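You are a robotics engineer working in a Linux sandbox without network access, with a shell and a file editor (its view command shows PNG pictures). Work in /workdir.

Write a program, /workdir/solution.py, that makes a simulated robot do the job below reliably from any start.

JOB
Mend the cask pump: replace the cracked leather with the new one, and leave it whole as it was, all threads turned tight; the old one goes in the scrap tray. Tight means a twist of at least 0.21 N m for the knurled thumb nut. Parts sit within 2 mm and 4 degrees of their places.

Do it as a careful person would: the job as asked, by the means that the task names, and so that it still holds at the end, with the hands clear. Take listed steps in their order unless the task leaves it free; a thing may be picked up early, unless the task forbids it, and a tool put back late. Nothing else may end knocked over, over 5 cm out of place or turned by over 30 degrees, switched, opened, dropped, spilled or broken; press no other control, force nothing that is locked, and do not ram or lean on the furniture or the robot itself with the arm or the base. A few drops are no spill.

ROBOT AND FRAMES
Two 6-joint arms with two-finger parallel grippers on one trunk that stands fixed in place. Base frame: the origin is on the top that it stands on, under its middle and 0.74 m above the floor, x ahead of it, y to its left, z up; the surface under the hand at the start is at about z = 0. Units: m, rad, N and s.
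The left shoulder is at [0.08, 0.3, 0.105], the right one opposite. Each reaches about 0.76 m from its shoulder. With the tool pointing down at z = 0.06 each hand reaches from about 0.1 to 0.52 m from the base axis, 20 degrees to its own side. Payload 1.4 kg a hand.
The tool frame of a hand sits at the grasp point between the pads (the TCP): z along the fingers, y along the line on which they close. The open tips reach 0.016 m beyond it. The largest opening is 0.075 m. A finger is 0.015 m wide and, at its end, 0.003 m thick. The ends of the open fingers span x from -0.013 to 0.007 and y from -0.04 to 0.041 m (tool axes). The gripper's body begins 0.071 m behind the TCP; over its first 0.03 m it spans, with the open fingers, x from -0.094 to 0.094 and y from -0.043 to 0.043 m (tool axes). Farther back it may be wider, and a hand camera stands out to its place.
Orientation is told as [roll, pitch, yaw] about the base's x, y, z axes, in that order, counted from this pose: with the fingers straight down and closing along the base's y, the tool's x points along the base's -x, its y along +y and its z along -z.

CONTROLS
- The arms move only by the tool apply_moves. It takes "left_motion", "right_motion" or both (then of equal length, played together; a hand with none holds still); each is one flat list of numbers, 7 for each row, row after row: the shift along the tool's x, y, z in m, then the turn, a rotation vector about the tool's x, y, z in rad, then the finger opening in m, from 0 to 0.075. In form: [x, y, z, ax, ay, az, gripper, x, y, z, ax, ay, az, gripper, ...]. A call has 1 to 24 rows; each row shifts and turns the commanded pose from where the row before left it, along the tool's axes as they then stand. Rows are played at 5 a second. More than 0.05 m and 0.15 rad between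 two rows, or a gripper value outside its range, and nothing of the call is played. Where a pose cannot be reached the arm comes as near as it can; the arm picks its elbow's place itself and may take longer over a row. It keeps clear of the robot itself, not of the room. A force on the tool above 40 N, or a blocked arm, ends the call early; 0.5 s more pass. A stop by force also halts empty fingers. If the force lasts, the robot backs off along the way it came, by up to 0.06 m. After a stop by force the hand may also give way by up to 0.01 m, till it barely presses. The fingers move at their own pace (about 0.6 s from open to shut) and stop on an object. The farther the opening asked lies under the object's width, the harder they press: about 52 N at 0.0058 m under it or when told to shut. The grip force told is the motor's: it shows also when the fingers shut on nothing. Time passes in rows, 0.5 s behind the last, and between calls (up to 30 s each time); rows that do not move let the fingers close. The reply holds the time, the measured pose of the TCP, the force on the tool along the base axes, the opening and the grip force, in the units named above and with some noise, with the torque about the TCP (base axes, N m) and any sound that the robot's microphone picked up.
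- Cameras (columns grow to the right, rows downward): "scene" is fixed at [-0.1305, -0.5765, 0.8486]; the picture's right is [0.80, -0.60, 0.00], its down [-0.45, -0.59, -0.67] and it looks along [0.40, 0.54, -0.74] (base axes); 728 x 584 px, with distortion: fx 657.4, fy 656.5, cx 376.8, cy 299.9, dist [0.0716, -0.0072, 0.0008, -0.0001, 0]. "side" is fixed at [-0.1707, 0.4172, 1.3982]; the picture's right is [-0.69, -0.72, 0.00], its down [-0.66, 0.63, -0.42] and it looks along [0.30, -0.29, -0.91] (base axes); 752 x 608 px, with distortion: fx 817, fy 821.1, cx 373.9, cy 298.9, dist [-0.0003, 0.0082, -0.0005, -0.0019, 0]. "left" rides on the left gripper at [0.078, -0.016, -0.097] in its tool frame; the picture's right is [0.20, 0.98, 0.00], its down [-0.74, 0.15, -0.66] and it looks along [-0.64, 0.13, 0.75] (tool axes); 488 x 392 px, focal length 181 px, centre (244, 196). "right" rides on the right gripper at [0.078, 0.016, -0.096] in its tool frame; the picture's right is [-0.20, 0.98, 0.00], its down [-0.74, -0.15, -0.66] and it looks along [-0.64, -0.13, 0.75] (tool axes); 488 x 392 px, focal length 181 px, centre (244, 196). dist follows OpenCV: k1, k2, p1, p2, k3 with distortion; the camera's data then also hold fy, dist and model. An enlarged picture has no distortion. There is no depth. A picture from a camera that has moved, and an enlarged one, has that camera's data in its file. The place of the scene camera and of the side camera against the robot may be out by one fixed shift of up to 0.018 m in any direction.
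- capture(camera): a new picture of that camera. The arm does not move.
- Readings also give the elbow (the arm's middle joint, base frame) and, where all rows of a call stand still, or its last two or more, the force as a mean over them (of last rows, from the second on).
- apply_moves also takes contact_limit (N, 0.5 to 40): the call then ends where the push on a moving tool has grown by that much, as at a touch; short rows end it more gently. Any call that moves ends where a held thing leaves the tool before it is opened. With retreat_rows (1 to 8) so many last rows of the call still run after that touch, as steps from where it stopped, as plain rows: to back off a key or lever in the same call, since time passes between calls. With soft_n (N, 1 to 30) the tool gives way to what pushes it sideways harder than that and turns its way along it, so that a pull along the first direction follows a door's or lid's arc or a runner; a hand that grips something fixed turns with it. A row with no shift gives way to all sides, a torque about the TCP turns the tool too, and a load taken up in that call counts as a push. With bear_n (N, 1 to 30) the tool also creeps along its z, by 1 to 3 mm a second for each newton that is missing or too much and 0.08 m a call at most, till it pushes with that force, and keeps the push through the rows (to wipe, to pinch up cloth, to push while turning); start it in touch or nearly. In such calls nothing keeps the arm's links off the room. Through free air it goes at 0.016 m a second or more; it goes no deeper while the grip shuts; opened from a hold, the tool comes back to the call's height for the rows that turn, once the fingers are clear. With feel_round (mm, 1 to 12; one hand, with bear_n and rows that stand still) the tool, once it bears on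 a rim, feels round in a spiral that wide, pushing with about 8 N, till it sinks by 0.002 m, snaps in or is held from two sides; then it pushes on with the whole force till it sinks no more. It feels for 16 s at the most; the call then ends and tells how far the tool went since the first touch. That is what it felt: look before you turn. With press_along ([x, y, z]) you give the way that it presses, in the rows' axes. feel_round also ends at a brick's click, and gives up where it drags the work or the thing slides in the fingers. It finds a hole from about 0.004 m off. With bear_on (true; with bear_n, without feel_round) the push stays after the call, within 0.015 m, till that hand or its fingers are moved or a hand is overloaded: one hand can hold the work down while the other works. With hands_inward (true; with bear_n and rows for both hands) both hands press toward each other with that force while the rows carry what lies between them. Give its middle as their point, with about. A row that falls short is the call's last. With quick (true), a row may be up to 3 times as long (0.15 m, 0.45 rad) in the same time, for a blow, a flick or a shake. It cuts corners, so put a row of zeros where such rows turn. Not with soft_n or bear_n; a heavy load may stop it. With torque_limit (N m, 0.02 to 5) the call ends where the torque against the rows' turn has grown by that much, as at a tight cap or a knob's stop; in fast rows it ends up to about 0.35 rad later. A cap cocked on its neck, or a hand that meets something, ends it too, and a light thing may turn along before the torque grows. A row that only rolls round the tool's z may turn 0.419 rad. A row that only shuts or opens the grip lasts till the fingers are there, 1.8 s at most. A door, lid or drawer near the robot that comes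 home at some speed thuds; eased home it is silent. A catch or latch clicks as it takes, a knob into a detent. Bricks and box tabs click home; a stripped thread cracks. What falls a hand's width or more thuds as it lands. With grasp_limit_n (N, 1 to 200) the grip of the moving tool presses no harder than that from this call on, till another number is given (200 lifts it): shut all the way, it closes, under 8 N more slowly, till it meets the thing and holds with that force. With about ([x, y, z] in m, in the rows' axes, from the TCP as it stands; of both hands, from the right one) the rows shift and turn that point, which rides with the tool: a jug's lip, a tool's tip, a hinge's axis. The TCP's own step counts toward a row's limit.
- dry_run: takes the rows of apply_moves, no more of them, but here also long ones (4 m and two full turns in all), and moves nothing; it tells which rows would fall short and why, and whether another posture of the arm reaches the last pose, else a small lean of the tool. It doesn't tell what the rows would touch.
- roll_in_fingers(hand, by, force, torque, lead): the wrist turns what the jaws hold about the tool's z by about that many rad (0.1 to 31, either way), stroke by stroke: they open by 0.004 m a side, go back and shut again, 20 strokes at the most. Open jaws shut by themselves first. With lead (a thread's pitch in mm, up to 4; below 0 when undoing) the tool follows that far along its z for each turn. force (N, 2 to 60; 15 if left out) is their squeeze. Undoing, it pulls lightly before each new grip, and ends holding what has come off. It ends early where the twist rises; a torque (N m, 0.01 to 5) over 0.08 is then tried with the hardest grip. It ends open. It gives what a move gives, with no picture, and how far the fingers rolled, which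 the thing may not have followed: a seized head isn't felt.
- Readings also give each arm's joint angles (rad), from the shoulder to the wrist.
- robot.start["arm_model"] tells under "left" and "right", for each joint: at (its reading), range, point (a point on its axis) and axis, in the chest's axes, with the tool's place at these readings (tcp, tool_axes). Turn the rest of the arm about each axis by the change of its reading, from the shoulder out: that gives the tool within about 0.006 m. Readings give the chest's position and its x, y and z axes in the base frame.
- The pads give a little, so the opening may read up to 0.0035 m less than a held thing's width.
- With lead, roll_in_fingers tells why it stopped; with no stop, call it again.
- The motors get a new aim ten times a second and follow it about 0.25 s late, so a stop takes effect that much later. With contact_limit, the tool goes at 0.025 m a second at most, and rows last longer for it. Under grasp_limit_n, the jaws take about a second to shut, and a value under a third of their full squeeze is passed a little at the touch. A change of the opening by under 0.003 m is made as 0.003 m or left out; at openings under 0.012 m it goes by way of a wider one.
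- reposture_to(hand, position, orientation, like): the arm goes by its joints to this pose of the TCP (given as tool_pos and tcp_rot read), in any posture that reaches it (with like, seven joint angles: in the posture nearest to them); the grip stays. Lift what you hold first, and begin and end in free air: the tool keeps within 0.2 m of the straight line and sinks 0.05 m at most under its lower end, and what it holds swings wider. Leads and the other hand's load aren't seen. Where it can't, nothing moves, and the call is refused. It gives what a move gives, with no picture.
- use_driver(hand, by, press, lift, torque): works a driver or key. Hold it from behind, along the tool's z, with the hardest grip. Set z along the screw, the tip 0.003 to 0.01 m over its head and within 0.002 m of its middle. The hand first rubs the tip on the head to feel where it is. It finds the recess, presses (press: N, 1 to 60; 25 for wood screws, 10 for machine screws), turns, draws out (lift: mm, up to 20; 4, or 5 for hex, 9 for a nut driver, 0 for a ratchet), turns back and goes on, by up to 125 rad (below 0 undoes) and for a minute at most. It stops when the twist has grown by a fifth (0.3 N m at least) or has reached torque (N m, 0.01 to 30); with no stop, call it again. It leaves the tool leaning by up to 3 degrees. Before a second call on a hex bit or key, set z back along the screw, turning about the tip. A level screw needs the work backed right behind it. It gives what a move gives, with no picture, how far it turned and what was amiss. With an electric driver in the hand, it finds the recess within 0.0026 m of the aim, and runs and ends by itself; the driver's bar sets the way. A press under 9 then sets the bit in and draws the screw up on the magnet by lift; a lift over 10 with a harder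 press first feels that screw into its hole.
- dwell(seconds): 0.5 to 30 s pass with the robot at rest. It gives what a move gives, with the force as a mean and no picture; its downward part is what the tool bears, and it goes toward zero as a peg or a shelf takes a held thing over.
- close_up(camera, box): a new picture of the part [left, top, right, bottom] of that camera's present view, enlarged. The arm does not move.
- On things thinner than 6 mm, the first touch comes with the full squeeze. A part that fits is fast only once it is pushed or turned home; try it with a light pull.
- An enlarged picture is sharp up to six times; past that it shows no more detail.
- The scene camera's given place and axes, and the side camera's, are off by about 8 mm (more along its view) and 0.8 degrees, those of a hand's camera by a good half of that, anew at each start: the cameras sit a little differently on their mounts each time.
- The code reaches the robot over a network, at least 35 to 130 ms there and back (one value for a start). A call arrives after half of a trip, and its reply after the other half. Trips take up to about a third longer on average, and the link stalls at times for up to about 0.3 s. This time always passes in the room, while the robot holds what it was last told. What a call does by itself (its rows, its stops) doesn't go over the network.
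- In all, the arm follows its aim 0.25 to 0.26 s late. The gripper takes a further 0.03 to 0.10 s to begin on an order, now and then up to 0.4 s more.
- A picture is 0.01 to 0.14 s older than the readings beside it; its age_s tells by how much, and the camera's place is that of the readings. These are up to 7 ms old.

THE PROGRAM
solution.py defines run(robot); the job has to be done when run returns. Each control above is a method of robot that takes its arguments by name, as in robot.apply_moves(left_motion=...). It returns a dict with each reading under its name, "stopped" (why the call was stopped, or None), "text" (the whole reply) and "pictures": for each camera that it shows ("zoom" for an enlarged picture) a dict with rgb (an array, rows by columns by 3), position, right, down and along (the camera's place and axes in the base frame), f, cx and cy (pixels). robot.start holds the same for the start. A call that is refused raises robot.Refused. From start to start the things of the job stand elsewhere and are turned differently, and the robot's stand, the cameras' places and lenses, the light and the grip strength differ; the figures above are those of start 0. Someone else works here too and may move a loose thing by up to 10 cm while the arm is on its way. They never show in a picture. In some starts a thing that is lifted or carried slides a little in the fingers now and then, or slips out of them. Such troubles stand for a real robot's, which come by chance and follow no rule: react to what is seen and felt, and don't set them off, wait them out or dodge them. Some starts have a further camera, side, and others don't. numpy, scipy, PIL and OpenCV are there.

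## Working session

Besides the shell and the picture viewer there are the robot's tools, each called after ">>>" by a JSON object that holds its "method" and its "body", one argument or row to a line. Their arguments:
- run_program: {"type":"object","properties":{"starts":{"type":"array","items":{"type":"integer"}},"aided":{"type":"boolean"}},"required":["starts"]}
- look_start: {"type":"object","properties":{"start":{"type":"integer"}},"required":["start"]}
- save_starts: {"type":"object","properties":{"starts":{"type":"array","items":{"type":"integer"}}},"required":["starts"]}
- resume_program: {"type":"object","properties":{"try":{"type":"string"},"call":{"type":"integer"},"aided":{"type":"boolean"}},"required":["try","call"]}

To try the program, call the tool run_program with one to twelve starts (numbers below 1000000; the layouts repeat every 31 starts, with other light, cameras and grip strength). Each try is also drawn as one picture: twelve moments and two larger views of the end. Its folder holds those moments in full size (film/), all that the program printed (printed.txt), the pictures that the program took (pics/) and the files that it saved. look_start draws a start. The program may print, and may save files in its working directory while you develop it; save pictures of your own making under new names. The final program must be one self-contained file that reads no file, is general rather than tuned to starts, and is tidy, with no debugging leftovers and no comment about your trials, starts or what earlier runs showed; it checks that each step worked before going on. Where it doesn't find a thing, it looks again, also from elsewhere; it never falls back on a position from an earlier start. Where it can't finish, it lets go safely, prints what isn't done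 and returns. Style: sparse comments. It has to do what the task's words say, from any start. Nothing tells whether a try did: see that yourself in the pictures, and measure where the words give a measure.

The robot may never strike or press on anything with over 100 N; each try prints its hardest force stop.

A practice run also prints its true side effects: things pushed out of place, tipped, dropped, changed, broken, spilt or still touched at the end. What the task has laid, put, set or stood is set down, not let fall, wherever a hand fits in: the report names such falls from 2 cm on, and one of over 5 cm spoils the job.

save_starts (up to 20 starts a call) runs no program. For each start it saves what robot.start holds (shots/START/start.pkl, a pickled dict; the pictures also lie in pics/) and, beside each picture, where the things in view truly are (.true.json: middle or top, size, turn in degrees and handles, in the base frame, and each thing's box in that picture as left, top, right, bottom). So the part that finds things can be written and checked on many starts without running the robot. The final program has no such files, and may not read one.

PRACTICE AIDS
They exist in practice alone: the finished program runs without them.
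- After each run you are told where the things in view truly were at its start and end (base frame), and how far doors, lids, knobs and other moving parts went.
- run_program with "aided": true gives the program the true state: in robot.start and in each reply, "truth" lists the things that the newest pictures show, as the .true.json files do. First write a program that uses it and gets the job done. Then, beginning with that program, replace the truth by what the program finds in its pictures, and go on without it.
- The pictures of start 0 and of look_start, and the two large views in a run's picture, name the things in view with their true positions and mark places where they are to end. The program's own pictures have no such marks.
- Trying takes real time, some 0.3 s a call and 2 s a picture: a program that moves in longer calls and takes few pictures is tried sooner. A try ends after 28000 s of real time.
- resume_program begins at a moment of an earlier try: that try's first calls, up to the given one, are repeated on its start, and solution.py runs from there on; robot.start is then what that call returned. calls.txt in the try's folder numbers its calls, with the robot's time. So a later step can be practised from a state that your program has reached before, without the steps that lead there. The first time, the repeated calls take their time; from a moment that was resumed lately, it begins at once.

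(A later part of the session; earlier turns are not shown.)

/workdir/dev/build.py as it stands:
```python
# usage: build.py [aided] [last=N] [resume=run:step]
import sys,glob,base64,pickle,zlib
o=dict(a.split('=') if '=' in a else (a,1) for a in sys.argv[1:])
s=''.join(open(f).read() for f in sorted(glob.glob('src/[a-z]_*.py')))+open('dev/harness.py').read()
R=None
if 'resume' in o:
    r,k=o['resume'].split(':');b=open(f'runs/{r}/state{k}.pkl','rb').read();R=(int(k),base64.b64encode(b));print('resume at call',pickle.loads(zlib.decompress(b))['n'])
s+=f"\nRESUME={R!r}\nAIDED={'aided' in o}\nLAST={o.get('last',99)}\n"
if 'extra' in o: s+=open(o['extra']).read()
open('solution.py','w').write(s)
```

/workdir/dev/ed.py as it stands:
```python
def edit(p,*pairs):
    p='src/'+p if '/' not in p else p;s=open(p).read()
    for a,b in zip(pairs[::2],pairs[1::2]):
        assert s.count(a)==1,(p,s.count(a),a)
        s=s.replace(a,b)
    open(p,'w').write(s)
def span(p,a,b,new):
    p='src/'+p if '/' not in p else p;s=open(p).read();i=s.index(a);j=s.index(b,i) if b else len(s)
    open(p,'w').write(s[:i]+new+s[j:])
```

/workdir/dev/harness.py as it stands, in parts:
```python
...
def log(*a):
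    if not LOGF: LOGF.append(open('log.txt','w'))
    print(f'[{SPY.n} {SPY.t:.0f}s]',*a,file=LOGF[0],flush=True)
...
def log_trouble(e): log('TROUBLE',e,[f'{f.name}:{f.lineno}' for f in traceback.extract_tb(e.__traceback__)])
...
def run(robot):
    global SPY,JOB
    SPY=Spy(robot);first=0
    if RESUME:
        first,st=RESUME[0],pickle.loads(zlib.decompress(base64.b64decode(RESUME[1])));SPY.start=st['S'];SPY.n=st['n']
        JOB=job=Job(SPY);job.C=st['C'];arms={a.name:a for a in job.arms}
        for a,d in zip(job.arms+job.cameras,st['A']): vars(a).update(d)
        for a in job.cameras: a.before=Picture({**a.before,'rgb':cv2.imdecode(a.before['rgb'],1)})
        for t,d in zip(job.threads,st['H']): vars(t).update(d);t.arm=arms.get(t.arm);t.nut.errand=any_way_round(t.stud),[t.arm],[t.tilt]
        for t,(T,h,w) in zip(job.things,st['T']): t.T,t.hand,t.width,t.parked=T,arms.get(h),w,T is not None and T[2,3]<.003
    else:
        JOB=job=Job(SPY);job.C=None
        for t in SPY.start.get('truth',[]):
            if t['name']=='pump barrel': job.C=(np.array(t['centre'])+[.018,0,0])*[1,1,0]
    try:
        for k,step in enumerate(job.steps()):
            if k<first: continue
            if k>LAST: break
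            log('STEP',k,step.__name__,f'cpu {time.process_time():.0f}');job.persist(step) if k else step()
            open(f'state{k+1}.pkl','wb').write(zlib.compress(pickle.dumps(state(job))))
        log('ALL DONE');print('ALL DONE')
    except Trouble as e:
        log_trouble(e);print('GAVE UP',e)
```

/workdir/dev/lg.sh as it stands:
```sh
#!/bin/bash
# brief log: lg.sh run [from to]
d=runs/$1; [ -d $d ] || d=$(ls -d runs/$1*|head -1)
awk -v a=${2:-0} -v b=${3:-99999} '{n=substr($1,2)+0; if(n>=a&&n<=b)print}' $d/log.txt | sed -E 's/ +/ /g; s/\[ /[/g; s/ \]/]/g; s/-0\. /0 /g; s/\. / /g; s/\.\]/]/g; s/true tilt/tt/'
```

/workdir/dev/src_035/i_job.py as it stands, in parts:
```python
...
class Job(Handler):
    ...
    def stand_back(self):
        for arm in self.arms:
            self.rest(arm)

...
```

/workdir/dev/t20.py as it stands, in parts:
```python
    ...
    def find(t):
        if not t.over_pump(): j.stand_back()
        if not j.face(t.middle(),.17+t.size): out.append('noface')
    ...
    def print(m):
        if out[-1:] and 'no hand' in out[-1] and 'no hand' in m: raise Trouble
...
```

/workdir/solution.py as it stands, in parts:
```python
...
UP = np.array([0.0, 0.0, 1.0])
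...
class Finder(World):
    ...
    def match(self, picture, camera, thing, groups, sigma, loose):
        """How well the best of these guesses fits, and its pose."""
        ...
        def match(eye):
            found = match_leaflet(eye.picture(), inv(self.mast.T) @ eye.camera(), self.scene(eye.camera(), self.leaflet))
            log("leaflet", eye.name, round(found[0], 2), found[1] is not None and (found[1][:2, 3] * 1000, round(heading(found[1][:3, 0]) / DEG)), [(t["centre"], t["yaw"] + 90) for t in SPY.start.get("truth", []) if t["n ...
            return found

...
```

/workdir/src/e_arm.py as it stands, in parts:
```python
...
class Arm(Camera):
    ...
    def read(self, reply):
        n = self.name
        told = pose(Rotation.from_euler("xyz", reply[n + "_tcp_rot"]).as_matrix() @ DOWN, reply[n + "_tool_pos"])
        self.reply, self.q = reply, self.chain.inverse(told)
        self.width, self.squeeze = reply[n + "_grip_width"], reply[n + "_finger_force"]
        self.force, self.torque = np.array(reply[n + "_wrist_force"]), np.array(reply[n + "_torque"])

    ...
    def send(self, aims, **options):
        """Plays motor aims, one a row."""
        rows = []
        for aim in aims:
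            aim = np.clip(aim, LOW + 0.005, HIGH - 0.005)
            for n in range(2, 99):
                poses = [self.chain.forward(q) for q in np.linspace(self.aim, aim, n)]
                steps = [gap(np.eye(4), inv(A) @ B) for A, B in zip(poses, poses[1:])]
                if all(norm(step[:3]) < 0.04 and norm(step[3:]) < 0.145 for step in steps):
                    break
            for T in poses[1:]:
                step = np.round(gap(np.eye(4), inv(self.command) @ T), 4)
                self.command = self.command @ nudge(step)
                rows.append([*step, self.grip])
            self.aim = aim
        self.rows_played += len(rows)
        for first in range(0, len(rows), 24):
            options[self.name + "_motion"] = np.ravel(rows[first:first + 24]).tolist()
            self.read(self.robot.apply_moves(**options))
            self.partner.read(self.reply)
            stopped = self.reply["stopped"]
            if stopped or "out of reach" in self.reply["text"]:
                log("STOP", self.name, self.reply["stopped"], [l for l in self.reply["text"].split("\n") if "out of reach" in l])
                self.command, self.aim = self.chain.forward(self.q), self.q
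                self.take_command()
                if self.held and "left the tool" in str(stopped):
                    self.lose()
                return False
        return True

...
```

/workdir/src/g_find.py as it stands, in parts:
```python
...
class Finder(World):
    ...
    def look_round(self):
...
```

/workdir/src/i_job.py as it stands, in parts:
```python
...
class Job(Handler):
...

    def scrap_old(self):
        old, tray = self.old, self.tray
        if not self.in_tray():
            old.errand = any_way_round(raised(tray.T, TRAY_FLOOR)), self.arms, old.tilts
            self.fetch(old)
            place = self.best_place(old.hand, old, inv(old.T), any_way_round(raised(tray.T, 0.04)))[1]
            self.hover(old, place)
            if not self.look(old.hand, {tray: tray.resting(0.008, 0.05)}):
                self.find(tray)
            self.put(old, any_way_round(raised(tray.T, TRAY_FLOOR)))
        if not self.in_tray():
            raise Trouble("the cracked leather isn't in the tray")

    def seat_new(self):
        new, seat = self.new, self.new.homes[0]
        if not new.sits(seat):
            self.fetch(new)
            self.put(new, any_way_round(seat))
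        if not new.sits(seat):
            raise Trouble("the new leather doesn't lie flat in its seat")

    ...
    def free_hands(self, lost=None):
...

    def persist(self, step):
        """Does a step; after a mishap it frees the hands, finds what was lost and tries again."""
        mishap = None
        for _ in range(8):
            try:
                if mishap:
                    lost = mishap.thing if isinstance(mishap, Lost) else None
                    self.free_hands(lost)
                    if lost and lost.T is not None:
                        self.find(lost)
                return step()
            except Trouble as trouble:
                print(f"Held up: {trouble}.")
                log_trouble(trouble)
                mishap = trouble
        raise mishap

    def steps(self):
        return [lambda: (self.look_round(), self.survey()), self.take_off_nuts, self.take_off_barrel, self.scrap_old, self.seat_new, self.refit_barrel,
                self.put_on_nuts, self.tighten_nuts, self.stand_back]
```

```bash
cd /workdir && cat > /tmp/e.py <<'EOF'
exec(open('dev/ed.py').read())
span('i_job.py','    def persist(self, step):',None,'''    def persist(self, step):
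        """Does a step; after a mishap it frees the hands, finds what was lost and tries again."""
        mishap = None
        for self.mishaps in range(12):
            try:
                if mishap:
                    lost = mishap.thing if isinstance(mishap, Lost) else None
                    self.free_hands(lost)
                    if lost and lost.T is not None:
                        self.find(lost)
                return step()
            except Trouble as trouble:
                print(f"Held up: {trouble}.")
                log_trouble(trouble)
                mishap = trouble
        raise mishap

    def give_up(self):
        """Sets down what the hands hold and draws them back."""
        for _ in range(3):
            with suppress(Trouble):
                self.free_hands()
                self.stand_back()
                return

    def steps(self):
        return [self.survey, self.take_off_nuts, self.take_off_barrel, self.scrap_old_leather, self.seat_new_leather,
                self.refit_barrel, self.put_on_nuts, self.tighten_nuts, self.stand_back]


def run(robot):
    job = Job(robot)
    steps = job.steps()
    try:
        job.look_round()
        while steps:
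            job.persist(steps[0])
            steps.pop(0)
        print("The pump is mended, both nuts are tight and the cracked leather is in the scrap tray.")
    except Exception as trouble:
        print(f"Stopped: {trouble}. Not done: {', '.join(step.__name__.replace('_', ' ') for step in steps)}.")
        job.give_up()
''')
s=open('src/i_job.py').read().replace('def scrap_old(','def scrap_old_leather(').replace('seat_new(','seat_new_leather(');open('src/i_job.py','w').write(s)
edit('e_arm.py','''            self.read(self.robot.apply_moves(**options))
            self.partner.read(self.reply)
            stopped = self.reply["stopped"]
            if stopped or "out of reach" in self.reply["text"]:
                log("STOP", self.name, self.reply["stopped"], [l for l in self.reply["text"].split("\\n") if "out of reach" in l])
''','''            try:
                self.read(self.robot.apply_moves(**options))
                self.partner.read(self.reply)
                stopped = self.reply["stopped"] or "out of reach" in self.reply["text"]
            except self.robot.Refused as refusal:
                stopped = refusal
            if stopped:
                log("STOP", self.name, stopped, [l for l in self.reply["text"].split("\\n") if "out of reach" in l])
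''')
edit('dev/harness.py',"job.persist(step) if k else step()","k or job.look_round();job.persist(step)",
"""    except Trouble as e:
        log_trouble(e);print('GAVE UP',e)""","""    except Exception as e:
        log_trouble(e);print('GAVE UP',repr(e));job.give_up()""")
EOF
python /tmp/e.py
cat > dev/final.py <<'EOF'
import glob,re
s=''.join(open(f).read() for f in sorted(glob.glob('src/[a-z]_*.py')))
s=''.join(l for l in s.splitlines(True) if not re.match(r'\s*log(_\w+)?\(',l))
open('solution.py','w').write(s);compile(s,'solution.py','exec');print(len(s.splitlines()),'lines')
EOF
python dev/final.py; grep -n "log" solution.py; python -m pyflakes solution.py 2>&1 | head; cat dev/t20.py; cat dev/lib.py
```

```text
1833 lines
129:    """Brightness and two hues, as logarithms, so that differences don't depend on the light."""
130:    r, g, b = np.moveaxis(np.log(np.asarray(rgb, np.float32) + 14), -1, 0)
1060:    blue = np.log(cv2.GaussianBlur(picture.smooth[..., 2], (0, 0), 1.2) + 14)
python3.13: No module named pyflakes
# kinematic dry run of the whole job on true layouts; args: mode seed layouts...
exec(open('dev/lib.py').read())
import traceback
from multiprocessing import Pool
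cv2.setNumThreads(1)
MODE,SEED=sys.argv[1],int(sys.argv[2])
def one(s):
    global log,log_trouble,print
    r=Fake(s);r.Refused=KeyError;j=Job(r);O=shift(*-r.C);out=[];rng=np.random.default_rng(s+100*SEED);t0=time.time();worst=[(1,'')]
    def log(*a):
        if a[0] in(('take','strokes') if MODE=='plain' else ('take',) if MODE=='move' else ('turn up',)): out.append(' '.join(str(x) for x in a if not isinstance(x,np.ndarray)).replace(' leather','').replace('left','L').replace('right','R').replace('take ',''))
    def log_trouble(e):
        out.append(f'!!{e} {traceback.extract_tb(e.__traceback__)[-1].name}')
        if 'free way' in str(e):
            L=list(traceback.walk_tb(e.__traceback__))[-1][0].f_locals
            out.append(str([(np.round(q,2).tolist(),round(x*1000+3)) for q,x in L['ends']])+'/'.join(f.name for f in traceback.extract_tb(e.__traceback__)));raise e
    for a in j.arms+j.cameras: a.origin=O
    def at(n,d=90): t=r.tr[n];return O@shift(*t['centre'][:2])@spin((t['yaw']+d)*DEG)
    j.mast.T=O;j.base.T=np.eye(4);j.barrel.T=j.barrel.homes[0];j.leaflet.T=at('leaflet')@nudge(rng.normal(size=6)*[.01,.01,0,0,0,.04]-[.008,0,0,0,0,0]);j.tray.T=at('scrap tray');j.new.T=at('new leather')
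    for n,T in zip(j.nuts,STUDS): n.T=T
    for a in j.arms:
        a.error[6:12]=rng.normal(size=6)*[.005,.005,.005,.04,.04,.04];a.q=a.aim=REST-a.error[6:12]
        def follow(path,rest=1,a=a,**k):
            names=[f.name for f in traceback.extract_stack()]
            if not a.held: a.width=a.grip
            if 'travel' not in names:
                near=min(j.known(j.base,j.tray),key=lambda t:norm(gap(t.pose(),a.tool())[:3])-.6*t.size*(t is j.barrel))
                for q in path: worst[0]=min(worst[0],(round(j.room(a,q,ignore=a.held or near)*1000,1),'/'.join(names[-4:-1])+' '+(a.held or near).name+' vs '+min(j.known(a.held or near),key=lambda t:distance(np.vstack(a.balls(q)),t.solids,t.pose(),.1)-.02*(t in(j.leaflet,j.mast))).name))
            elif a.held and MODE=='drop' and a.held is VICTIM and not DONE:
                DONE.append(1);t=a.held;a.q=a.aim=path[len(path)//2]-a.error[6:12];t.give(None)
                while True:
                    ang=rng.choice([90,180] if t in j.nuts else [91] if t is j.barrel else [180]);T=t.touching(shift(*(t.T[:2,3]+rng.normal(size=2)*.06))@spin(rng.uniform(0,7))@pose(rot([0,ang*DEG,0])))
                    if clear(t,T): break
                t.T=T;out.append(f'DROP {ang} {T[:2,3]*1000}');a.width=0;raise Lost(t,'slipped')
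            a.q=a.aim=path[-1]-a.error[6:12];return True
        def set_grip(w,a=a,**k): a.grip=w;a.width=w+.012*('grip' in [f.name for f in traceback.extract_stack()][-2])
        a.follow,a.set_grip,a.bear=follow,set_grip,lambda l:None
        a.settle=lambda T,*x,a=a,**k:a.move(T)*0
    def clear(t,T):
        P=np.c_[apply(T,t.points),np.zeros(len(t.points))]
        return all(distance(P,o.solids,o.pose(),.1)>.002 for o in j.known(t)) and j.floor(T[:3,3],t)==0 and norm(T[:3,3]-j.foot_near(T[:3,3]))>.12
    DONE=[];VICTIM=j.nuts[rng.integers(2)] if len(sys.argv)<4 or sys.argv[3].isdigit() else getattr(j,sys.argv[3])
    j.look=lambda *a,**k:True
    def find(t):
        if not t.over_pump(): j.stand_back()
        if not j.face(t.middle(),.17+t.size): out.append('noface')
    j.find=find
    for th in j.threads:
        def unscrew(th=th): th.grip(th.low);th.turn(th.high-th.low);th.grip(th.low);th.heights=[THREAD]*9;th.turn(th.high-th.low);th.comes_off();j.lift(th.nut)
        def run_down(th=th): th.plan();th.set_on();th.turn(th.low-th.high);th.heights=[0]*9;th.grip(th.high);th.idle=[0];th.leave()
        def tighten(th=th): th.grip(th.high);th.leave();return True
        th.unscrew,th.run_down,th.tighten=unscrew,run_down,tighten
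    def print(m):
        if out[-1:] and 'no hand' in out[-1] and 'no hand' in m: raise Trouble
    try:
        for step in (j.take_off_nuts,j.take_off_barrel,j.scrap_old,j.seat_new,j.refit_barrel,j.put_on_nuts,j.tighten_nuts,j.stand_back):
            if MODE=='move':
                for t in {'seat_new':[j.new],'refit_barrel':[j.barrel],'put_on_nuts':j.nuts}.get(step.__name__,[]):
                    for _ in range(99):
                        T=shift(*rot(UP*rng.uniform(0,7))[0]*rng.uniform(.04,.1))@t.T@spin(rng.normal()*.4)
                        if clear(t,T): t.T=T;break
            j.persist(step)
        res='ok'
    except Trouble as e: res='FAIL'
    del print
    return f'{s} {res} {time.time()-t0:.0f}s {worst[0][0]} {worst[0][1]} | '+'; '.join(dict.fromkeys(out))
with Pool() as p:
    for o in p.imap(one,[int(a) for a in sys.argv[3:] if a.isdigit()] or range(31)): print(o,flush=True)
import glob,json,pickle,time,sys
for f in sorted(glob.glob('src/[a-z]_*.py')): exec(compile(open(f).read(),f,'exec'))
_s=open('dev/pm.py').read();exec(_s[_s.index('def draw'):_s.index('FG=dict')])
np.set_printoptions(precision=1,suppress=True,linewidth=190)
log=lambda *a:None
log_leaflet=log_look=log_match=log_trouble=log
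class Fake:
    def __init__(s,n):
        s.start=pickle.load(open(f'shots/{n}/start.pkl','rb'));s.tr={}
        for f in glob.glob(f'shots/{n}/pics/*.true.json'):
            for t in json.load(open(f))['things']: s.tr[t['name']]=t
        s.C=(np.array(s.tr['pump barrel']['centre'])+[.018,0,0])*[1,1,0]
    def capture(s,camera): return dict(pictures=s.start['pictures'])
    def close_up(s,camera,box):
        d=s.start['pictures'][camera];p=Picture(d);k=min(2.5,p.size[0]/(box[2]-box[0]))
        rgb=cv2.resize(p.rgb[box[1]:box[3],box[0]:box[2]],None,fx=k,fy=k,interpolation=cv2.INTER_CUBIC)
        return dict(pictures=dict(zoom={**d,'rgb':rgb,'dist':None,'f':d['f']*k,'cx':(d['cx']-box[0])*k,'cy':(d['cy']-box[1])*k}))
import zlib
def load(run,k):
    st=pickle.loads(zlib.decompress(open(f'runs/{run}/state{k}.pkl','rb').read()))
    class R: start=st['S']
    job=Job(R);arms={a.name:a for a in job.arms}
    for a,d in zip(job.arms+job.cameras,st['A']): vars(a).update(d)
    for t,d in zip(job.threads,st['H']): vars(t).update(d);t.arm=arms.get(t.arm)
    for t,(T,h,w) in zip(job.things,st['T']): t.T,t.hand,t.width=T,arms.get(h),w
    return job
```

```bash
cd /workdir && sed -i "s/j.scrap_old,j.seat_new,/j.scrap_old_leather,j.seat_new_leather,/; s/'seat_new':/'seat_new_leather':/" dev/t20.py && export OMP_NUM_THREADS=1 OPENBLAS_NUM_THREADS=1 && python dev/t20.py plain 0 0 25 | cut -c1-300 && python dev/build.py && cp -r src dev/src_036
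```

```text
0 ok 11s 1  | strokes L 45 -115 -45 13.4; strokes R 45 40 110 10.4; barrel L 1.0 -60 65; cracked R 0.89 45 20; new R 0.97 126 40; barrel L 0.88 -89 65; nut L 0.92 -110 45; nut R 1.0 42 45
25 ok 16s 1  | strokes L 37 -110 -75 5.1; strokes R 45 45 135 15.9; barrel R 0.99 75 65; cracked L 0.91 -60 40; new R 0.95 -95 40; barrel R 0.92 80 55; nut L 0.96 -115 37; nut R 0.93 105 45
```

>>> {"method": "run_program", "body": {
  "starts": [25,2,26,12,10,1,19,6,29,20,5,14],
  "aided": true
}}

```text
start 25: the program ran to its end; ended at 1674 s after 1146 calls; force stops 0; side effects: none; picture: runs/036_start25/film.png
truly, at the start (base frame, m): new leather middle [0.322, 0.061, 0.01], turned 65.0 degrees; pump barrel middle [0.189, 0.1, 0.151], turned -90.0 degrees; knurled thumb nut middle [0.207, 0.164, 0.089], turned -90.0 degrees; knurled thumb nut middle [0.207, 0.036, 0.089], turned -90.0 degrees; scrap top [0.167, -0.17, 0.004], turned -90.0 degrees; leaflet middle [0.398, 0.472, 0.133], turned -104.0 degrees; scrap tray middle [0.167, -0.17, 0.011], turned -90.0 degrees
truly, at the end (base frame, m): new leather middle [0.322, 0.061, 0.01], turned 65.0 degrees; pump barrel middle [0.376, -0.122, 0.076], turned -165.0 degrees; knurled thumb nut middle [0.119, 0.251, 0.013], turned 156.0 degrees; knurled thumb nut middle [0.309, -0.041, 0.009], turned 129.0 degrees; cracked leather middle [0.207, 0.1, 0.08], turned -90.0 degrees; scrap top [0.167, -0.17, 0.004], turned -90.0 degrees; leaflet middle [0.398, 0.472, 0.133], turned -104.0 degrees; scrap tray middle [0.167, -0.17, 0.011], turned -90.0 degrees
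Held up: the nut slipped out.
Held up: the nut lies where no hand can take it.
Held up: the nut lies where no hand can take it.
Held up: the nut lies where no hand can take it.
Held up: the nut lies where no hand can take it.
Held up: the nut lies where no hand can take it.
Held up: the nut lies where no hand can take it.
Held up: the nut lies where no hand can take it.
Held up: the nut lies where no hand can take it.
Held up: the nut lies where no hand can take it.
Held up: the nut lies where no hand can take it.
Held up: the nut lies where no hand can take it.
Held up: the nut lies where no hand can take it.
GAVE UP OutOfReach('the nut lies where no hand can take it')

start 2: the program ran to its end; ended at 2468 s after 1794 calls; force stops 0; side effects: none; picture: runs/036_start2/film.png
truly, at the start (base frame, m): new leather middle [0.343, 0.311, 0.01], turned 43.0 degrees; pump barrel middle [0.339, 0.1, 0.151], turned -90.0 degrees; knurled thumb nut middle [0.357, 0.164, 0.089], turned -90.0 degrees; knurled thumb nut middle [0.357, 0.036, 0.089], turned -90.0 degrees; scrap top [0.317, -0.17, 0.004], turned -90.0 degrees; scrap tray middle [0.317, -0.17, 0.011], turned -90.0 degrees; leaflet middle [0.594, 0.321, 0.133], turned -106.0 degrees
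truly, at the end (base frame, m): new leather middle [0.357, 0.101, 0.08], turned 17.0 degrees; pump barrel middle [0.339, 0.101, 0.151], turned -90.0 degrees; knurled thumb nut middle [0.357, 0.164, 0.088], turned -56.0 degrees; knurled thumb nut middle [0.357, 0.036, 0.088], turned 75.0 degrees; cracked leather middle [0.316, -0.167, 0.014], turned -119.0 degrees; scrap top [0.317, -0.17, 0.004], turned -90.0 degrees; scrap tray middle [0.317, -0.17, 0.011], turned -90.0 degrees; leaflet middle [0.594, 0.321, 0.133], turned -106.0 degrees
Held up: the new leather isn't where it should be.
ALL DONE

start 26: the program ran to its end; ended at 2464 s after 1673 calls; force stops 0; side effects: none; picture: runs/036_start26/film.png
truly, at the start (base frame, m): new leather middle [0.144, 0.15, 0.01], turned -110.0 degrees; pump barrel middle [0.239, 0.05, 0.151], turned -90.0 degrees; knurled thumb nut middle [0.257, 0.114, 0.089], turned -90.0 degrees; knurled thumb nut middle [0.257, -0.014, 0.089], turned -90.0 degrees; scrap top [0.217, -0.22, 0.004], turned -90.0 degrees; leaflet middle [0.432, 0.426, 0.133], turned -92.0 degrees; scrap tray middle [0.217, -0.22, 0.011], turned -90.0 degrees
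truly, at the end (base frame, m): new leather middle [0.257, 0.05, 0.08], turned -175.0 degrees; pump barrel middle [0.238, 0.051, 0.151], turned -90.0 degrees; knurled thumb nut middle [0.257, 0.114, 0.088], turned -154.0 degrees; knurled thumb nut middle [0.257, -0.014, 0.088], turned -70.0 degrees; cracked leather middle [0.216, -0.216, 0.014], turned -180.0 degrees; scrap top [0.217, -0.22, 0.004], turned -90.0 degrees; leaflet middle [0.432, 0.426, 0.133], turned -92.0 degrees; scrap tray middle [0.217, -0.22, 0.011], turned -90.0 degrees
Held up: the new leather isn't where it should be.
Held up: the barrel doesn't go down over the studs.
ALL DONE

start 12: the program ran to its end; ended at 2663 s after 1928 calls; force stops 0; side effects: none; picture: runs/036_start12/film.png
truly, at the start (base frame, m): new leather middle [0.226, 0.394, 0.01], turned -21.0 degrees; pump barrel middle [0.239, 0.15, 0.151], turned -90.0 degrees; knurled thumb nut middle [0.257, 0.214, 0.089], turned -90.0 degrees; knurled thumb nut middle [0.257, 0.086, 0.089], turned -90.0 degrees; scrap top [0.217, -0.12, 0.004], turned -90.0 degrees; scrap tray middle [0.217, -0.12, 0.011], turned -90.0 degrees; leaflet middle [0.458, 0.548, 0.133], turned -109.0 degrees
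truly, at the end (base frame, m): new leather middle [0.256, 0.151, 0.08], turned -152.0 degrees; pump barrel middle [0.238, 0.151, 0.151], turned -90.0 degrees; knurled thumb nut middle [0.257, 0.214, 0.088], turned -165.0 degrees; knurled thumb nut middle [0.257, 0.086, 0.088], turned 16.0 degrees; cracked leather middle [0.218, -0.118, 0.014], turned -165.0 degrees; scrap top [0.217, -0.121, 0.004], turned -90.0 degrees; scrap tray middle [0.217, -0.121, 0.011], turned -90.0 degrees; leaflet middle [0.458, 0.548, 0.133], turned -109.0 degrees
ALL DONE

start 10: the program ran to its end; ended at 2416 s after 1663 calls; force stops 0; side effects: none; picture: runs/036_start10/film.png
truly, at the start (base frame, m): new leather middle [0.273, 0.221, 0.01], turned 125.0 degrees; pump barrel middle [0.289, 0.05, 0.151], turned -90.0 degrees; knurled thumb nut middle [0.307, 0.114, 0.089], turned -90.0 degrees; knurled thumb nut middle [0.307, -0.014, 0.089], turned -90.0 degrees; scrap top [0.267, -0.22, 0.004], turned -90.0 degrees; scrap tray middle [0.267, -0.22, 0.011], turned -90.0 degrees; leaflet middle [0.48, 0.394, 0.133], turned -105.0 degrees
truly, at the end (base frame, m): new leather middle [0.306, 0.05, 0.08], turned 80.0 degrees; pump barrel middle [0.289, 0.049, 0.151], turned -90.0 degrees; knurled thumb nut middle [0.307, 0.114, 0.088], turned -126.0 degrees; knurled thumb nut middle [0.307, -0.014, 0.088], turned -116.0 degrees; cracked leather middle [0.264, -0.224, 0.014], turned -90.0 degrees; scrap top [0.267, -0.22, 0.004], turned -90.0 degrees; scrap tray middle [0.267, -0.22, 0.011], turned -90.0 degrees; leaflet middle [0.48, 0.394, 0.133], turned -105.0 degrees
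Held up: the nut isn't where it should be.
ALL DONE

start 1: the program ran to its end; ended at 2837 s after 2448 calls; force stops 0; side effects: none; picture: runs/036_start1/film.png
truly, at the start (base frame, m): new leather middle [0.214, 0.188, 0.01], turned 76.0 degrees; pump barrel middle [0.339, 0.15, 0.151], turned -90.0 degrees; knurled thumb nut middle [0.357, 0.214, 0.089], turned -90.0 degrees; knurled thumb nut middle [0.357, 0.086, 0.089], turned -90.0 degrees; scrap top [0.317, -0.12, 0.004], turned -90.0 degrees; leaflet middle [0.562, 0.332, 0.133], turned -79.0 degrees; scrap tray middle [0.317, -0.12, 0.011], turned -90.0 degrees
truly, at the end (base frame, m): new leather middle [0.214, 0.188, 0.01], turned 76.0 degrees; pump barrel middle [0.339, 0.15, 0.151], turned -90.0 degrees; knurled thumb nut middle [0.344, 0.321, 0.009], turned -79.0 degrees; knurled thumb nut middle [0.371, 0.1, 0.033], turned -54.0 degrees; scrap top [0.317, -0.12, 0.004], turned -90.0 degrees; scrap tray middle [0.317, -0.12, 0.011], turned -90.0 degrees; leaflet middle [0.562, 0.332, 0.133], turned -79.0 degrees
Held up: the nut isn't seen on its stud.
Held up: the nut can't be found.
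Held up: the nut can't be found.
Held up: the nut can't be found.
Held up: the nut can't be found.
Held up: the nut can't be found.
Held up: the nut can't be found.
Held up: the nut can't be found.
Held up: the nut can't be found.
Held up: the nut can't be found.
Held up: the nut can't be found.
Held up: the nut can't be found.
GAVE UP Lost("the nut can't be found")

start 19: the program ran to its end; ended at 2381 s after 1680 calls; force stops 0; side effects: none; picture: runs/036_start19/film.png
truly, at the start (base frame, m): new leather middle [0.205, -0.079, 0.01], turned 108.0 degrees; pump barrel middle [0.289, -0.05, 0.151], turned -90.0 degrees; knurled thumb nut middle [0.307, 0.014, 0.089], turned -90.0 degrees; knurled thumb nut middle [0.307, -0.114, 0.089], turned -90.0 degrees; scrap top [0.267, -0.32, 0.004], turned -90.0 degrees; scrap tray middle [0.267, -0.32, 0.011], turned -90.0 degrees; leaflet middle [0.518, 0.138, 0.133], turned -90.0 degrees
truly, at the end (base frame, m): new leather middle [0.308, -0.05, 0.08], turned 60.0 degrees; pump barrel middle [0.289, -0.049, 0.151], turned -90.0 degrees; knurled thumb nut middle [0.307, 0.014, 0.088], turned 83.0 degrees; knurled thumb nut middle [0.307, -0.114, 0.088], turned -58.0 degrees; cracked leather middle [0.267, -0.319, 0.014], turned -90.0 degrees; scrap top [0.267, -0.32, 0.004], turned -90.0 degrees; scrap tray middle [0.267, -0.32, 0.011], turned -90.0 degrees; leaflet middle [0.518, 0.138, 0.133], turned -90.0 degrees
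ALL DONE

start 6: the program ran to its end; ended at 2343 s after 1689 calls; force stops 0; side effects: none; picture: runs/036_start6/film.png
truly, at the start (base frame, m): new leather middle [0.226, 0.413, 0.01], turned 126.0 degrees; pump barrel middle [0.289, 0.1, 0.151], turned -90.0 degrees; knurled thumb nut middle [0.307, 0.164, 0.089], turned -90.0 degrees; knurled thumb nut middle [0.307, 0.036, 0.089], turned -90.0 degrees; scrap top [0.267, -0.17, 0.004], turned -90.0 degrees; scrap tray middle [0.267, -0.17, 0.011], turned -90.0 degrees; leaflet middle [0.496, 0.501, 0.133], turned -90.0 degrees
truly, at the end (base frame, m): new leather middle [0.307, 0.099, 0.08], turned 49.0 degrees; pump barrel middle [0.289, 0.099, 0.151], turned -89.0 degrees; knurled thumb nut middle [0.307, 0.164, 0.088], turned -119.0 degrees; knurled thumb nut middle [0.307, 0.036, 0.088], turned -158.0 degrees; cracked leather middle [0.268, -0.171, 0.014], turned -104.0 degrees; scrap top [0.267, -0.17, 0.004], turned -90.0 degrees; scrap tray middle [0.267, -0.17, 0.011], turned -90.0 degrees; leaflet middle [0.496, 0.501, 0.133], turned -90.0 degrees
ALL DONE

start 29: the program ran to its end; ended at 2568 s after 1803 calls; force stops 0; side effects: none; picture: runs/036_start29/film.png
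truly, at the start (base frame, m): new leather middle [0.216, 0.163, 0.01], turned 168.0 degrees; pump barrel middle [0.239, -0.05, 0.151], turned -90.0 degrees; knurled thumb nut middle [0.257, 0.014, 0.089], turned -90.0 degrees; knurled thumb nut middle [0.257, -0.114, 0.089], turned -90.0 degrees; scrap top [0.217, -0.32, 0.004], turned -90.0 degrees; leaflet middle [0.491, 0.329, 0.133], turned -84.0 degrees; scrap tray middle [0.217, -0.32, 0.011], turned -90.0 degrees
truly, at the end (base frame, m): new leather middle [0.256, -0.049, 0.08], turned 153.0 degrees; pump barrel middle [0.239, -0.051, 0.151], turned -90.0 degrees; knurled thumb nut middle [0.257, 0.014, 0.088], turned -89.0 degrees; knurled thumb nut middle [0.257, -0.114, 0.088], turned -76.0 degrees; cracked leather middle [0.216, -0.32, 0.014], turned 165.0 degrees; scrap top [0.217, -0.32, 0.004], turned -90.0 degrees; scrap tray middle [0.217, -0.32, 0.011], turned -90.0 degrees; leaflet middle [0.491, 0.329, 0.133], turned -84.0 degrees
Held up: the barrel slipped out.
Held up: the barrel slipped out.
Held up: the barrel doesn't go down over the studs.
ALL DONE

start 20: the program ran to its end; ended at 2343 s after 1696 calls; force stops 0; side effects: none; picture: runs/036_start20/film.png
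truly, at the start (base frame, m): new leather middle [0.145, 0.144, 0.01], turned 171.0 degrees; pump barrel middle [0.289, 0.0, 0.151], turned -90.0 degrees; knurled thumb nut middle [0.307, 0.064, 0.089], turned -90.0 degrees; knurled thumb nut middle [0.307, -0.064, 0.089], turned -90.0 degrees; scrap top [0.267, -0.27, 0.004], turned -90.0 degrees; scrap tray middle [0.267, -0.27, 0.011], turned -90.0 degrees; leaflet middle [0.584, 0.324, 0.133], turned -93.0 degrees
truly, at the end (base frame, m): new leather middle [0.306, 0.0, 0.08], turned 111.0 degrees; pump barrel middle [0.289, -0.001, 0.151], turned -89.0 degrees; knurled thumb nut middle [0.307, 0.064, 0.088], turned -79.0 degrees; knurled thumb nut middle [0.307, -0.064, 0.088], turned -139.0 degrees; cracked leather middle [0.266, -0.271, 0.014], turned -180.0 degrees; scrap top [0.267, -0.27, 0.004], turned -90.0 degrees; scrap tray middle [0.267, -0.27, 0.011], turned -90.0 degrees; leaflet middle [0.584, 0.324, 0.133], turned -93.0 degrees
ALL DONE

start 5: the program ran to its end; ended at 2470 s after 1723 calls; force stops 0; side effects: none; picture: runs/036_start5/film.png
truly, at the start (base frame, m): new leather middle [0.267, 0.071, 0.01], turned 62.0 degrees; pump barrel middle [0.339, 0.1, 0.151], turned -90.0 degrees; knurled thumb nut middle [0.357, 0.164, 0.089], turned -90.0 degrees; knurled thumb nut middle [0.357, 0.036, 0.089], turned -90.0 degrees; scrap top [0.317, -0.17, 0.004], turned -90.0 degrees; leaflet middle [0.526, 0.417, 0.133], turned -79.0 degrees; scrap tray middle [0.317, -0.17, 0.011], turned -90.0 degrees
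truly, at the end (base frame, m): new leather middle [0.356, 0.1, 0.08], turned 33.0 degrees; pump barrel middle [0.339, 0.101, 0.151], turned -90.0 degrees; knurled thumb nut middle [0.357, 0.164, 0.088], turned -92.0 degrees; knurled thumb nut middle [0.357, 0.036, 0.088], turned -128.0 degrees; cracked leather middle [0.318, -0.17, 0.014], turned -119.0 degrees; scrap top [0.318, -0.171, 0.004], turned -90.0 degrees; scrap tray middle [0.318, -0.171, 0.011], turned -90.0 degrees; leaflet middle [0.526, 0.417, 0.133], turned -79.0 degrees
ALL DONE

start 14: the program ran to its end; ended at 2442 s after 1700 calls; force stops 0; side effects: none; picture: runs/036_start14/film.png
truly, at the start (base frame, m): new leather middle [0.339, 0.336, 0.01], turned 53.0 degrees; pump barrel middle [0.339, 0.15, 0.151], turned -90.0 degrees; knurled thumb nut middle [0.357, 0.214, 0.089], turned -90.0 degrees; knurled thumb nut middle [0.357, 0.086, 0.089], turned -90.0 degrees; scrap top [0.317, -0.12, 0.004], turned -90.0 degrees; scrap tray middle [0.317, -0.12, 0.011], turned -90.0 degrees; leaflet middle [0.533, 0.522, 0.133], turned -91.0 degrees
truly, at the end (base frame, m): new leather middle [0.339, 0.336, 0.01], turned 53.0 degrees; pump barrel middle [0.339, 0.15, 0.151], turned -90.0 degrees; knurled thumb nut middle [0.229, 0.066, 0.009], turned -136.0 degrees; knurled thumb nut middle [0.358, 0.084, 0.097], turned 176.0 degrees; scrap top [0.317, -0.12, 0.004], turned -90.0 degrees; scrap tray middle [0.317, -0.12, 0.011], turned -90.0 degrees; leaflet middle [0.533, 0.522, 0.133], turned -91.0 degrees
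Held up: the nut slipped out.
Held up: the nut slipped out.
Held up: the nut slipped out.
Held up: the nut isn't seen on its stud.
Held up: the nut isn't seen on its stud.
Held up: the nut isn't seen on its stud.
Held up: the nut isn't seen on its stud.
Held up: the nut isn't seen on its stud.
Held up: the nut isn't seen on its stud.
Held up: the nut isn't seen on its stud.
Held up: the nut isn't seen on its stud.
Held up: the nut isn't seen on its stud.
GAVE UP Lost("the nut isn't seen on its stud")
```

```bash
cd /workdir; grep -n "TROUBLE\|STEP\|STOP" runs/036_start1/log.txt | cut -c1-220 | head -8; echo; grep -n "TROUBLE\|STEP\|STOP" runs/036_start14/log.txt | cut -c1-250 | head -14; echo;  grep -n "TROUBLE\|STEP\|STOP" runs/036_start25/log.txt | cut -c1-220 | head -9; for s in 2 26 10 29; do echo $s; grep "TROUBLE\|STOP" runs/036_start$s/log.txt | cut -c1-260; done
```

```text
1:[0 0s] STEP 0 survey cpu 1
21:[44 53s] STEP 1 take_off_nuts cpu 19
196:[833 1175s] TROUBLE the nut isn't seen on its stud ['persist:1816', 'take_off_nuts:1715', 'unscrew:1628', 'grip:1598']
307:[984 1306s] TROUBLE the nut can't be found ['persist:1815', 'find:1195', 'candidates:1154']
418:[1132 1461s] TROUBLE the nut can't be found ['persist:1815', 'find:1195', 'candidates:1154']
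528:[1280 1614s] TROUBLE the nut can't be found ['persist:1815', 'find:1195', 'candidates:1154']
640:[1430 1770s] TROUBLE the nut can't be found ['persist:1815', 'find:1195', 'candidates:1154']
747:[1573 1915s] TROUBLE the nut can't be found ['persist:1815', 'find:1195', 'candidates:1154']

1:[0 0s] STEP 0 survey cpu 1
20:[43 52s] STEP 1 take_off_nuts cpu 19
192:[838 1158s] STOP right stopped in row 13 (right hand): the held thing left the tool; the commanded pose is now the measured one []
193:[839 1159s] TROUBLE the nut slipped out ['persist:1816', 'take_off_nuts:1715', 'unscrew:1629', 'turn:1607', 'follow:694', 'send:668', 'lose:676']
243:[1031 1433s] STOP right stopped in row 1 (right hand): the held thing left the tool; the commanded pose is now the measured one []
244:[1032 1434s] TROUBLE the nut slipped out ['persist:1816', 'take_off_nuts:1715', 'unscrew:1630', 'comes_off:1615', 'move:703', 'follow:694', 'send:668', 'lose:676']
332:[1375 1913s] STOP right stopped in row 13 (right hand): the held thing left the tool; the commanded pose is now the measured one []
333:[1376 1914s] TROUBLE the nut slipped out ['persist:1816', 'take_off_nuts:1715', 'unscrew:1629', 'turn:1607', 'follow:694', 'send:668', 'lose:676']
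380:[1553 2164s] TROUBLE the nut isn't seen on its stud ['persist:1816', 'take_off_nuts:1715', 'unscrew:1628', 'grip:1598']
389:[1570 2197s] TROUBLE the nut isn't seen on its stud ['persist:1816', 'take_off_nuts:1715', 'unscrew:1628', 'grip:1598']
398:[1589 2231s] TROUBLE the nut isn't seen on its stud ['persist:1816', 'take_off_nuts:1715', 'unscrew:1628', 'grip:1598']
407:[1607 2264s] TROUBLE the nut isn't seen on its stud ['persist:1816', 'take_off_nuts:1715', 'unscrew:1628', 'grip:1598']
416:[1625 2298s] TROUBLE the nut isn't seen on its stud ['persist:1816', 'take_off_nuts:1715', 'unscrew:1628', 'grip:1598']
425:[1644 2333s] TROUBLE the nut isn't seen on its stud ['persist:1816', 'take_off_nuts:1715', 'unscrew:1628', 'grip:1598']

1:[0 0s] STEP 0 survey cpu 1
22:[47 59s] STEP 1 take_off_nuts cpu 19
151:[629 831s] STOP left stopped in row 8 (left hand): the held thing left the tool; the commanded pose is now the measured one []
152:[630 832s] TROUBLE the nut slipped out ['persist:1816', 'take_off_nuts:1716', 'park:1530', 'put:1490', 'hover:1460', 'travel:965', 'follow:694', 'send:668', 'lose:676']
220:[894 1220s] STEP 2 take_off_barrel cpu 46
231:[921 1258s] TROUBLE the nut lies where no hand can take it ['persist:1816', 'take_off_barrel:1725', 'set_aside:1708', 'shunt:1406', 'turn_up:1450']
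240:[934 1282s] TROUBLE the nut lies where no hand can take it ['persist:1816', 'take_off_barrel:1725', 'set_aside:1708', 'shunt:1406', 'turn_up:1450']
250:[947 1308s] TROUBLE the nut lies where no hand can take it ['persist:1816', 'take_off_barrel:1725', 'set_aside:1708', 'shunt:1406', 'turn_up:1450']
259:[959 1331s] TROUBLE the nut lies where no hand can take it ['persist:1816', 'take_off_barrel:1725', 'set_aside:1708', 'shunt:1406', 'turn_up:1450']
2
[810 1117s] TROUBLE the new leather isn't where it should be ['persist:1816', 'seat_new_leather:1746', 'fetch:1415', 'take:1399', 'pick:1348', 'check:1338', 'check_place:1328']
26
[757 1101s] TROUBLE the new leather isn't where it should be ['persist:1816', 'seat_new_leather:1746', 'fetch:1415', 'take:1399', 'pick:1347', 'check:1338', 'check_place:1328']
[837 1221s] TROUBLE the barrel doesn't go down over the studs ['persist:1816', 'refit_barrel:1780']
[1629 2398s] STOP right stopped in row 4 (right hand): the arm was blocked (hand on something outside); the commanded pose is now the measured one []
10
[1152 1680s] TROUBLE the nut isn't where it should be ['persist:1816', 'put_on_nuts:1785', 'run_down:1656', 'set_on:1637', 'fetch:1415', 'take:1399', 'pick:1347', 'check:1338', 'check_place:1328']
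29
[810 1146s] STOP left stopped in row 12 (left hand): the held thing left the tool; the commanded pose is now the measured one []
[811 1147s] TROUBLE the barrel slipped out ['persist:1816', 'refit_barrel:1759', 'fetch:1415', 'take:1400', 'lift:1355', 'move:703', 'follow:694', 'send:668', 'lose:676']
[843 1200s] STOP right stopped in row 5 (right hand): the held thing left the tool; the commanded pose is now the measured one []
[844 1201s] TROUBLE the barrel slipped out ['persist:1816', 'refit_barrel:1755', 'set_aside:1708', 'shunt:1410', 'park:1530', 'put:1491', 'move:703', 'follow:694', 'send:668', 'lose:676']
[1033 1458s] TROUBLE the barrel doesn't go down over the studs ['persist:1816', 'refit_barrel:1780']
```

```bash
cd /workdir && dev/lg.sh 036_start1 740 850 | cut -c1-230; echo; dev/lg.sh 036_start14 760 880 | cut -c1-230
```

```text
[744 1051s] turn 75 1786 twist -0.07 [-1.8 1.4 4.9] [-3.9 -1.2 0.1] h 6.25 6.25
[748 1057s] look r OK q0.91/268 [0 0.2 0.1] | nut q0.95/56 d[0 0 0 1.1 -1.4 0] at[0 -64 86.2] lean 0.1 err[0 0 -0.3] tt 0
[755 1066s] turn 75 1861 twist -0.06 [-2.5 0.5 3.6] [-4.2 -1.9 0.6] h 6.51 6.47
[759 1072s] look r OK q0.91/268 [-0.2 -0.1 0] | nut q0.95/64 d[0 0 0 1.3 -1.8 0] at[0 -64 86.5] lean 0.1 err[0 0 -0] tt 0
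[765 1081s] turn 75 1935 twist -0.1 [-3.2 1.1 3.4] [-4.5 -0.8 0] h 6.76 6.74
[769 1087s] look r OK q0.94/266 [0 0.3 0.1] | nut q0.95/62 d[0 0 0 1.6 -1.4 0] at[0 -64 86.8] lean 0.1 err[0 0 0.3] tt 0
[776 1097s] turn 75 2009 twist -0.05 [-2.6 0.3 5.2] [-4.2 -1.9 0.7] h 7.03 7.04
[777 1099s] pull -1.5 [-6 -3.3 -0.1]
[782 1105s] look r OK q0.91/262 [0 -0.2 0] | nut q0.89/57 d[0 0 -0.1 0.9 -1.4 0] at[0 -64 86.9] lean 0.1 err[0 0 -0.6] tt 0
[789 1115s] turn 75 2084 twist -0.04 [-2.2 0.9 5.9] [-5.7 -2.9 -1.1] h 7.29 7.19
[790 1117s] pull -0.9 [-5.4 -2.2 -3.8]
[794 1122s] look r OK q0.92/263 [0.1 0.4 0.3] | nut q0.93/56 d[0 0 0 1.1 -1.6 0] at[0 -64 87.3] lean 0.1 err[0 0 -0.2] tt 0
[801 1132s] turn 75 2158 twist -0.03 [-2.2 0.5 5.4] [-3.5 -1.8 -0.4] h 7.54 7.55
[802 1133s] pull 3.2 [-4.3 -2.1 -2.2]
[807 1140s] look r OK q0.93/265 [0.4 -0.6 -0.2] | nut q0.93/60 d[0 0 -0.2 1 -2.1 0] at[0 -64 87.3] lean 0.1 err[0 0 -0.2] tt 0
[814 1150s] turn 75 2232 twist -0.23 [-3.5 2.2 4.9] [-4.5 -0.3 0.1] h 7.77 7.58
[815 1152s] pull 0.0 [-2.9 -1.4 -2.3]
[819 1157s] look r OK q0.94/269 [-0.2 0.4 0.2] | nut q0.88/59 d[0 0 -0.2 1.6 -1.6 0] at[0 -64 87.3] lean 0.1 err[0 0 -0.2] tt 0
[825 1166s] turn 75 2305 twist -0.03 [-2.5 0.5 4.2] [-4 -2.7 0.1] h 8.02 7.51
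[826 1167s] pull 3.7 [-2.5 -2.1 -1.6]
[832 1175s] look r FAIL q0.88/264 [0.5 0.2 0.3] | nut q0.27/55 d[0 0 0.3 -0.3 0.3 -0] at[0 -64 87.8] lean 0.0 err[-14 -14 63.3] tt 2
[833 1175s] look r FAIL q0.87/267 [0.3 0 0.1] | nut q0.24/55 d[0 0 0.4 -0.4 0.3 0] at[0 -64 87.9] lean 0.0 err[-14 -14 63.4] tt 2
[833 1175s] TROUBLE the nut isn't seen on its stud ['persist:1816', 'take_off_nuts:1715', 'unscrew:1628', 'grip:1598']
[840 1193s] look l OK q0.71/70 [-1.6 0.6 -3.3] 
[841 1193s] match nut from [-154.3 -59.5 150.1] q0.30 at [-0.8 -63.7 75.9] lean 1 yaw 0 err[-15 -13.7 51.4] tt 2
[842 1193s] match nut from [-154.3 -59.5 150] q0.41 at [3.4 -62.3 92.7] lean 11 yaw 0 err[-9 -12.2 68] tt 2
[846 1201s] match nut none
[847 1201s] match nut none
[849 1201s] match nut none
[850 1201s] match nut none

[760 1049s] turn 75 1781 twist -0.05 [-1.3 0 3.9] [-3.4 -1.1 0.9] h 6.18 6.17
[764 1055s] look r OK q0.95/278 [0.1 -0.1 -0.1] | nut q0.93/60 d[0 0 0 -0.5 -0.4 0.1] at[0 -64 86.2] lean 0.0 err[0 0 -0.3] tt 0
[771 1065s] turn 75 1856 twist -0.09 [-2 0.7 5.6] [-4.2 -1.2 0.2] h 6.43 6.45
[775 1071s] look r OK q0.96/269 [0.1 0.1 0.2] | nut q0.86/66 d[0 0 0 -0.3 -0.1 0.1] at[0 -64 86.4] lean 0.0 err[0 0 -0.1] tt 0
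[781 1079s] turn 75 1930 twist -0.05 [-1.8 -0.8 4.6] [-4.5 -2.1 0.3] h 6.69 6.71
[785 1085s] look r OK q0.97/272 [0.1 -0.1 -0] | nut q0.85/62 d[0 0 0 -0.3 0 0.1] at[0 -64 86.7] lean 0.0 err[0 0 0.2] tt 0
[789 1091s] turn 75 2004 twist -0.06 [-1.4 -0.2 4.8] [-4.7 -1.3 0] h 6.95 6.93
[790 1093s] pull -1.8 [-5.6 -2.6 -0.2]
[795 1099s] look r OK q0.98/274 [-0.3 0.1 -0] | nut q0.94/63 d[0 0 0 -0.1 -0.1 0.1] at[0 -64 87] lean 0.0 err[0 0 0.5] tt 0
[802 1108s] turn 75 2078 twist -0.08 [-1.8 -0.7 5.6] [-3.4 -1 0.9] h 7.21 7.21
[803 1110s] pull -1.3 [-5.8 -3.5 0]
[807 1115s] look r OK q0.97/277 [0.2 -0.1 -0.1] | nut q0.92/61 d[0 0 0 -0.6 0.2 0.1] at[0 -64 87.2] lean 0.0 err[0 0 -0.3] tt 0
[814 1125s] turn 75 2152 twist -0.01 [-1.4 -0.7 6.7] [-4 -1.5 0.2] h 7.47 7.49
[815 1126s] pull 3.2 [-3.8 -1.7 -1.1]
[819 1132s] look r OK q0.97/266 [0.1 0 0.2] | nut q0.91/65 d[0 0 -0.2 0.2 0.4 0.1] at[0 -64 87.2] lean 0.0 err[0 0 -0.3] tt 0
[826 1141s] turn 75 2226 twist -0.03 [-1.5 -0.3 7.4] [-3.8 -1.9 0.6] h 7.72 7.48
[827 1143s] pull 1.2 [-3.9 -2.5 -2.2]
[831 1148s] look r OK q0.95/279 [-0.2 0.1 -0] | nut q0.92/63 d[0 0 -0.2 0 0.2 0.1] at[0 -64 87.3] lean 0.0 err[0 0 -0.2] tt 0
[838 1158s] STOP right stopped in row 13 (right hand): the held thing left the tool; the commanded pose is now the measured one []
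[839 1159s] TROUBLE the nut slipped out ['persist:1816', 'take_off_nuts:1715', 'unscrew:1629', 'turn:1607', 'follow:694', 'send:668', 'lose:676']
[847 1178s] look l OK q0.97/74 [-0.8 -0.4 -0.8] 
[848 1178s] match nut from [-152.9 -64.5 149.4] q0.98 at [0.7 -63.8 86.8] lean 0 yaw 2 err[0.8 0.2 -0.7] tt 0
[849 1178s] look l OK q0.96/96 [-0.2 0 -0.1] | nut q1.00/71 d[0 -0.1 0 -0.1 -0.9 0.1] at[0.8 -63.9 86.8] lean 0.2 err[0.8 0.2 -0.7] tt 0
[849 1178s] strokes right 45 40 115 10.7
[853 1193s] look r OK q0.99/197 [-0.7 0.1 -0.2] 
[856 1196s] look r OK q0.97/272 [0.5 -0.3 0.1] | nut q0.91/69 d[0 0 0.4 -0.2 0.9 0] at[0 -64 87.2] lean 0.1 err[0 0 -0.3] tt 0
[863 1206s] turn 75 2299 twist -0.5 [-2.5 1.7 6.5] [-4.5 -0.6 0.2] h 7.22 7.41
[864 1207s] pull -0.4 [-6.4 -3.4 -3.6]
[868 1212s] look r OK q0.97/279 [-0.3 0.4 -0] | nut q0.94/63 d[0 0 0.1 -0.3 0.1 0.1] at[0 -64 87.3] lean 0.0 err[0 0 -0.2] tt 0
[875 1222s] turn 75 2372 twist -0.46 [-2.4 -0.2 6] [-3.6 -1.1 -0.1] h 7.57 7.57
[876 1223s] pull -1.2 [-5.3 -3.2 0.1]
[880 1228s] look r OK q0.95/263 [0.1 0 0.1] | nut q0.93/61 d[0 0 -0.2 -0.3 0.2 0.1] at[0 -64 87.3] lean 0.0 err[0 0 -0.2] tt 0
```

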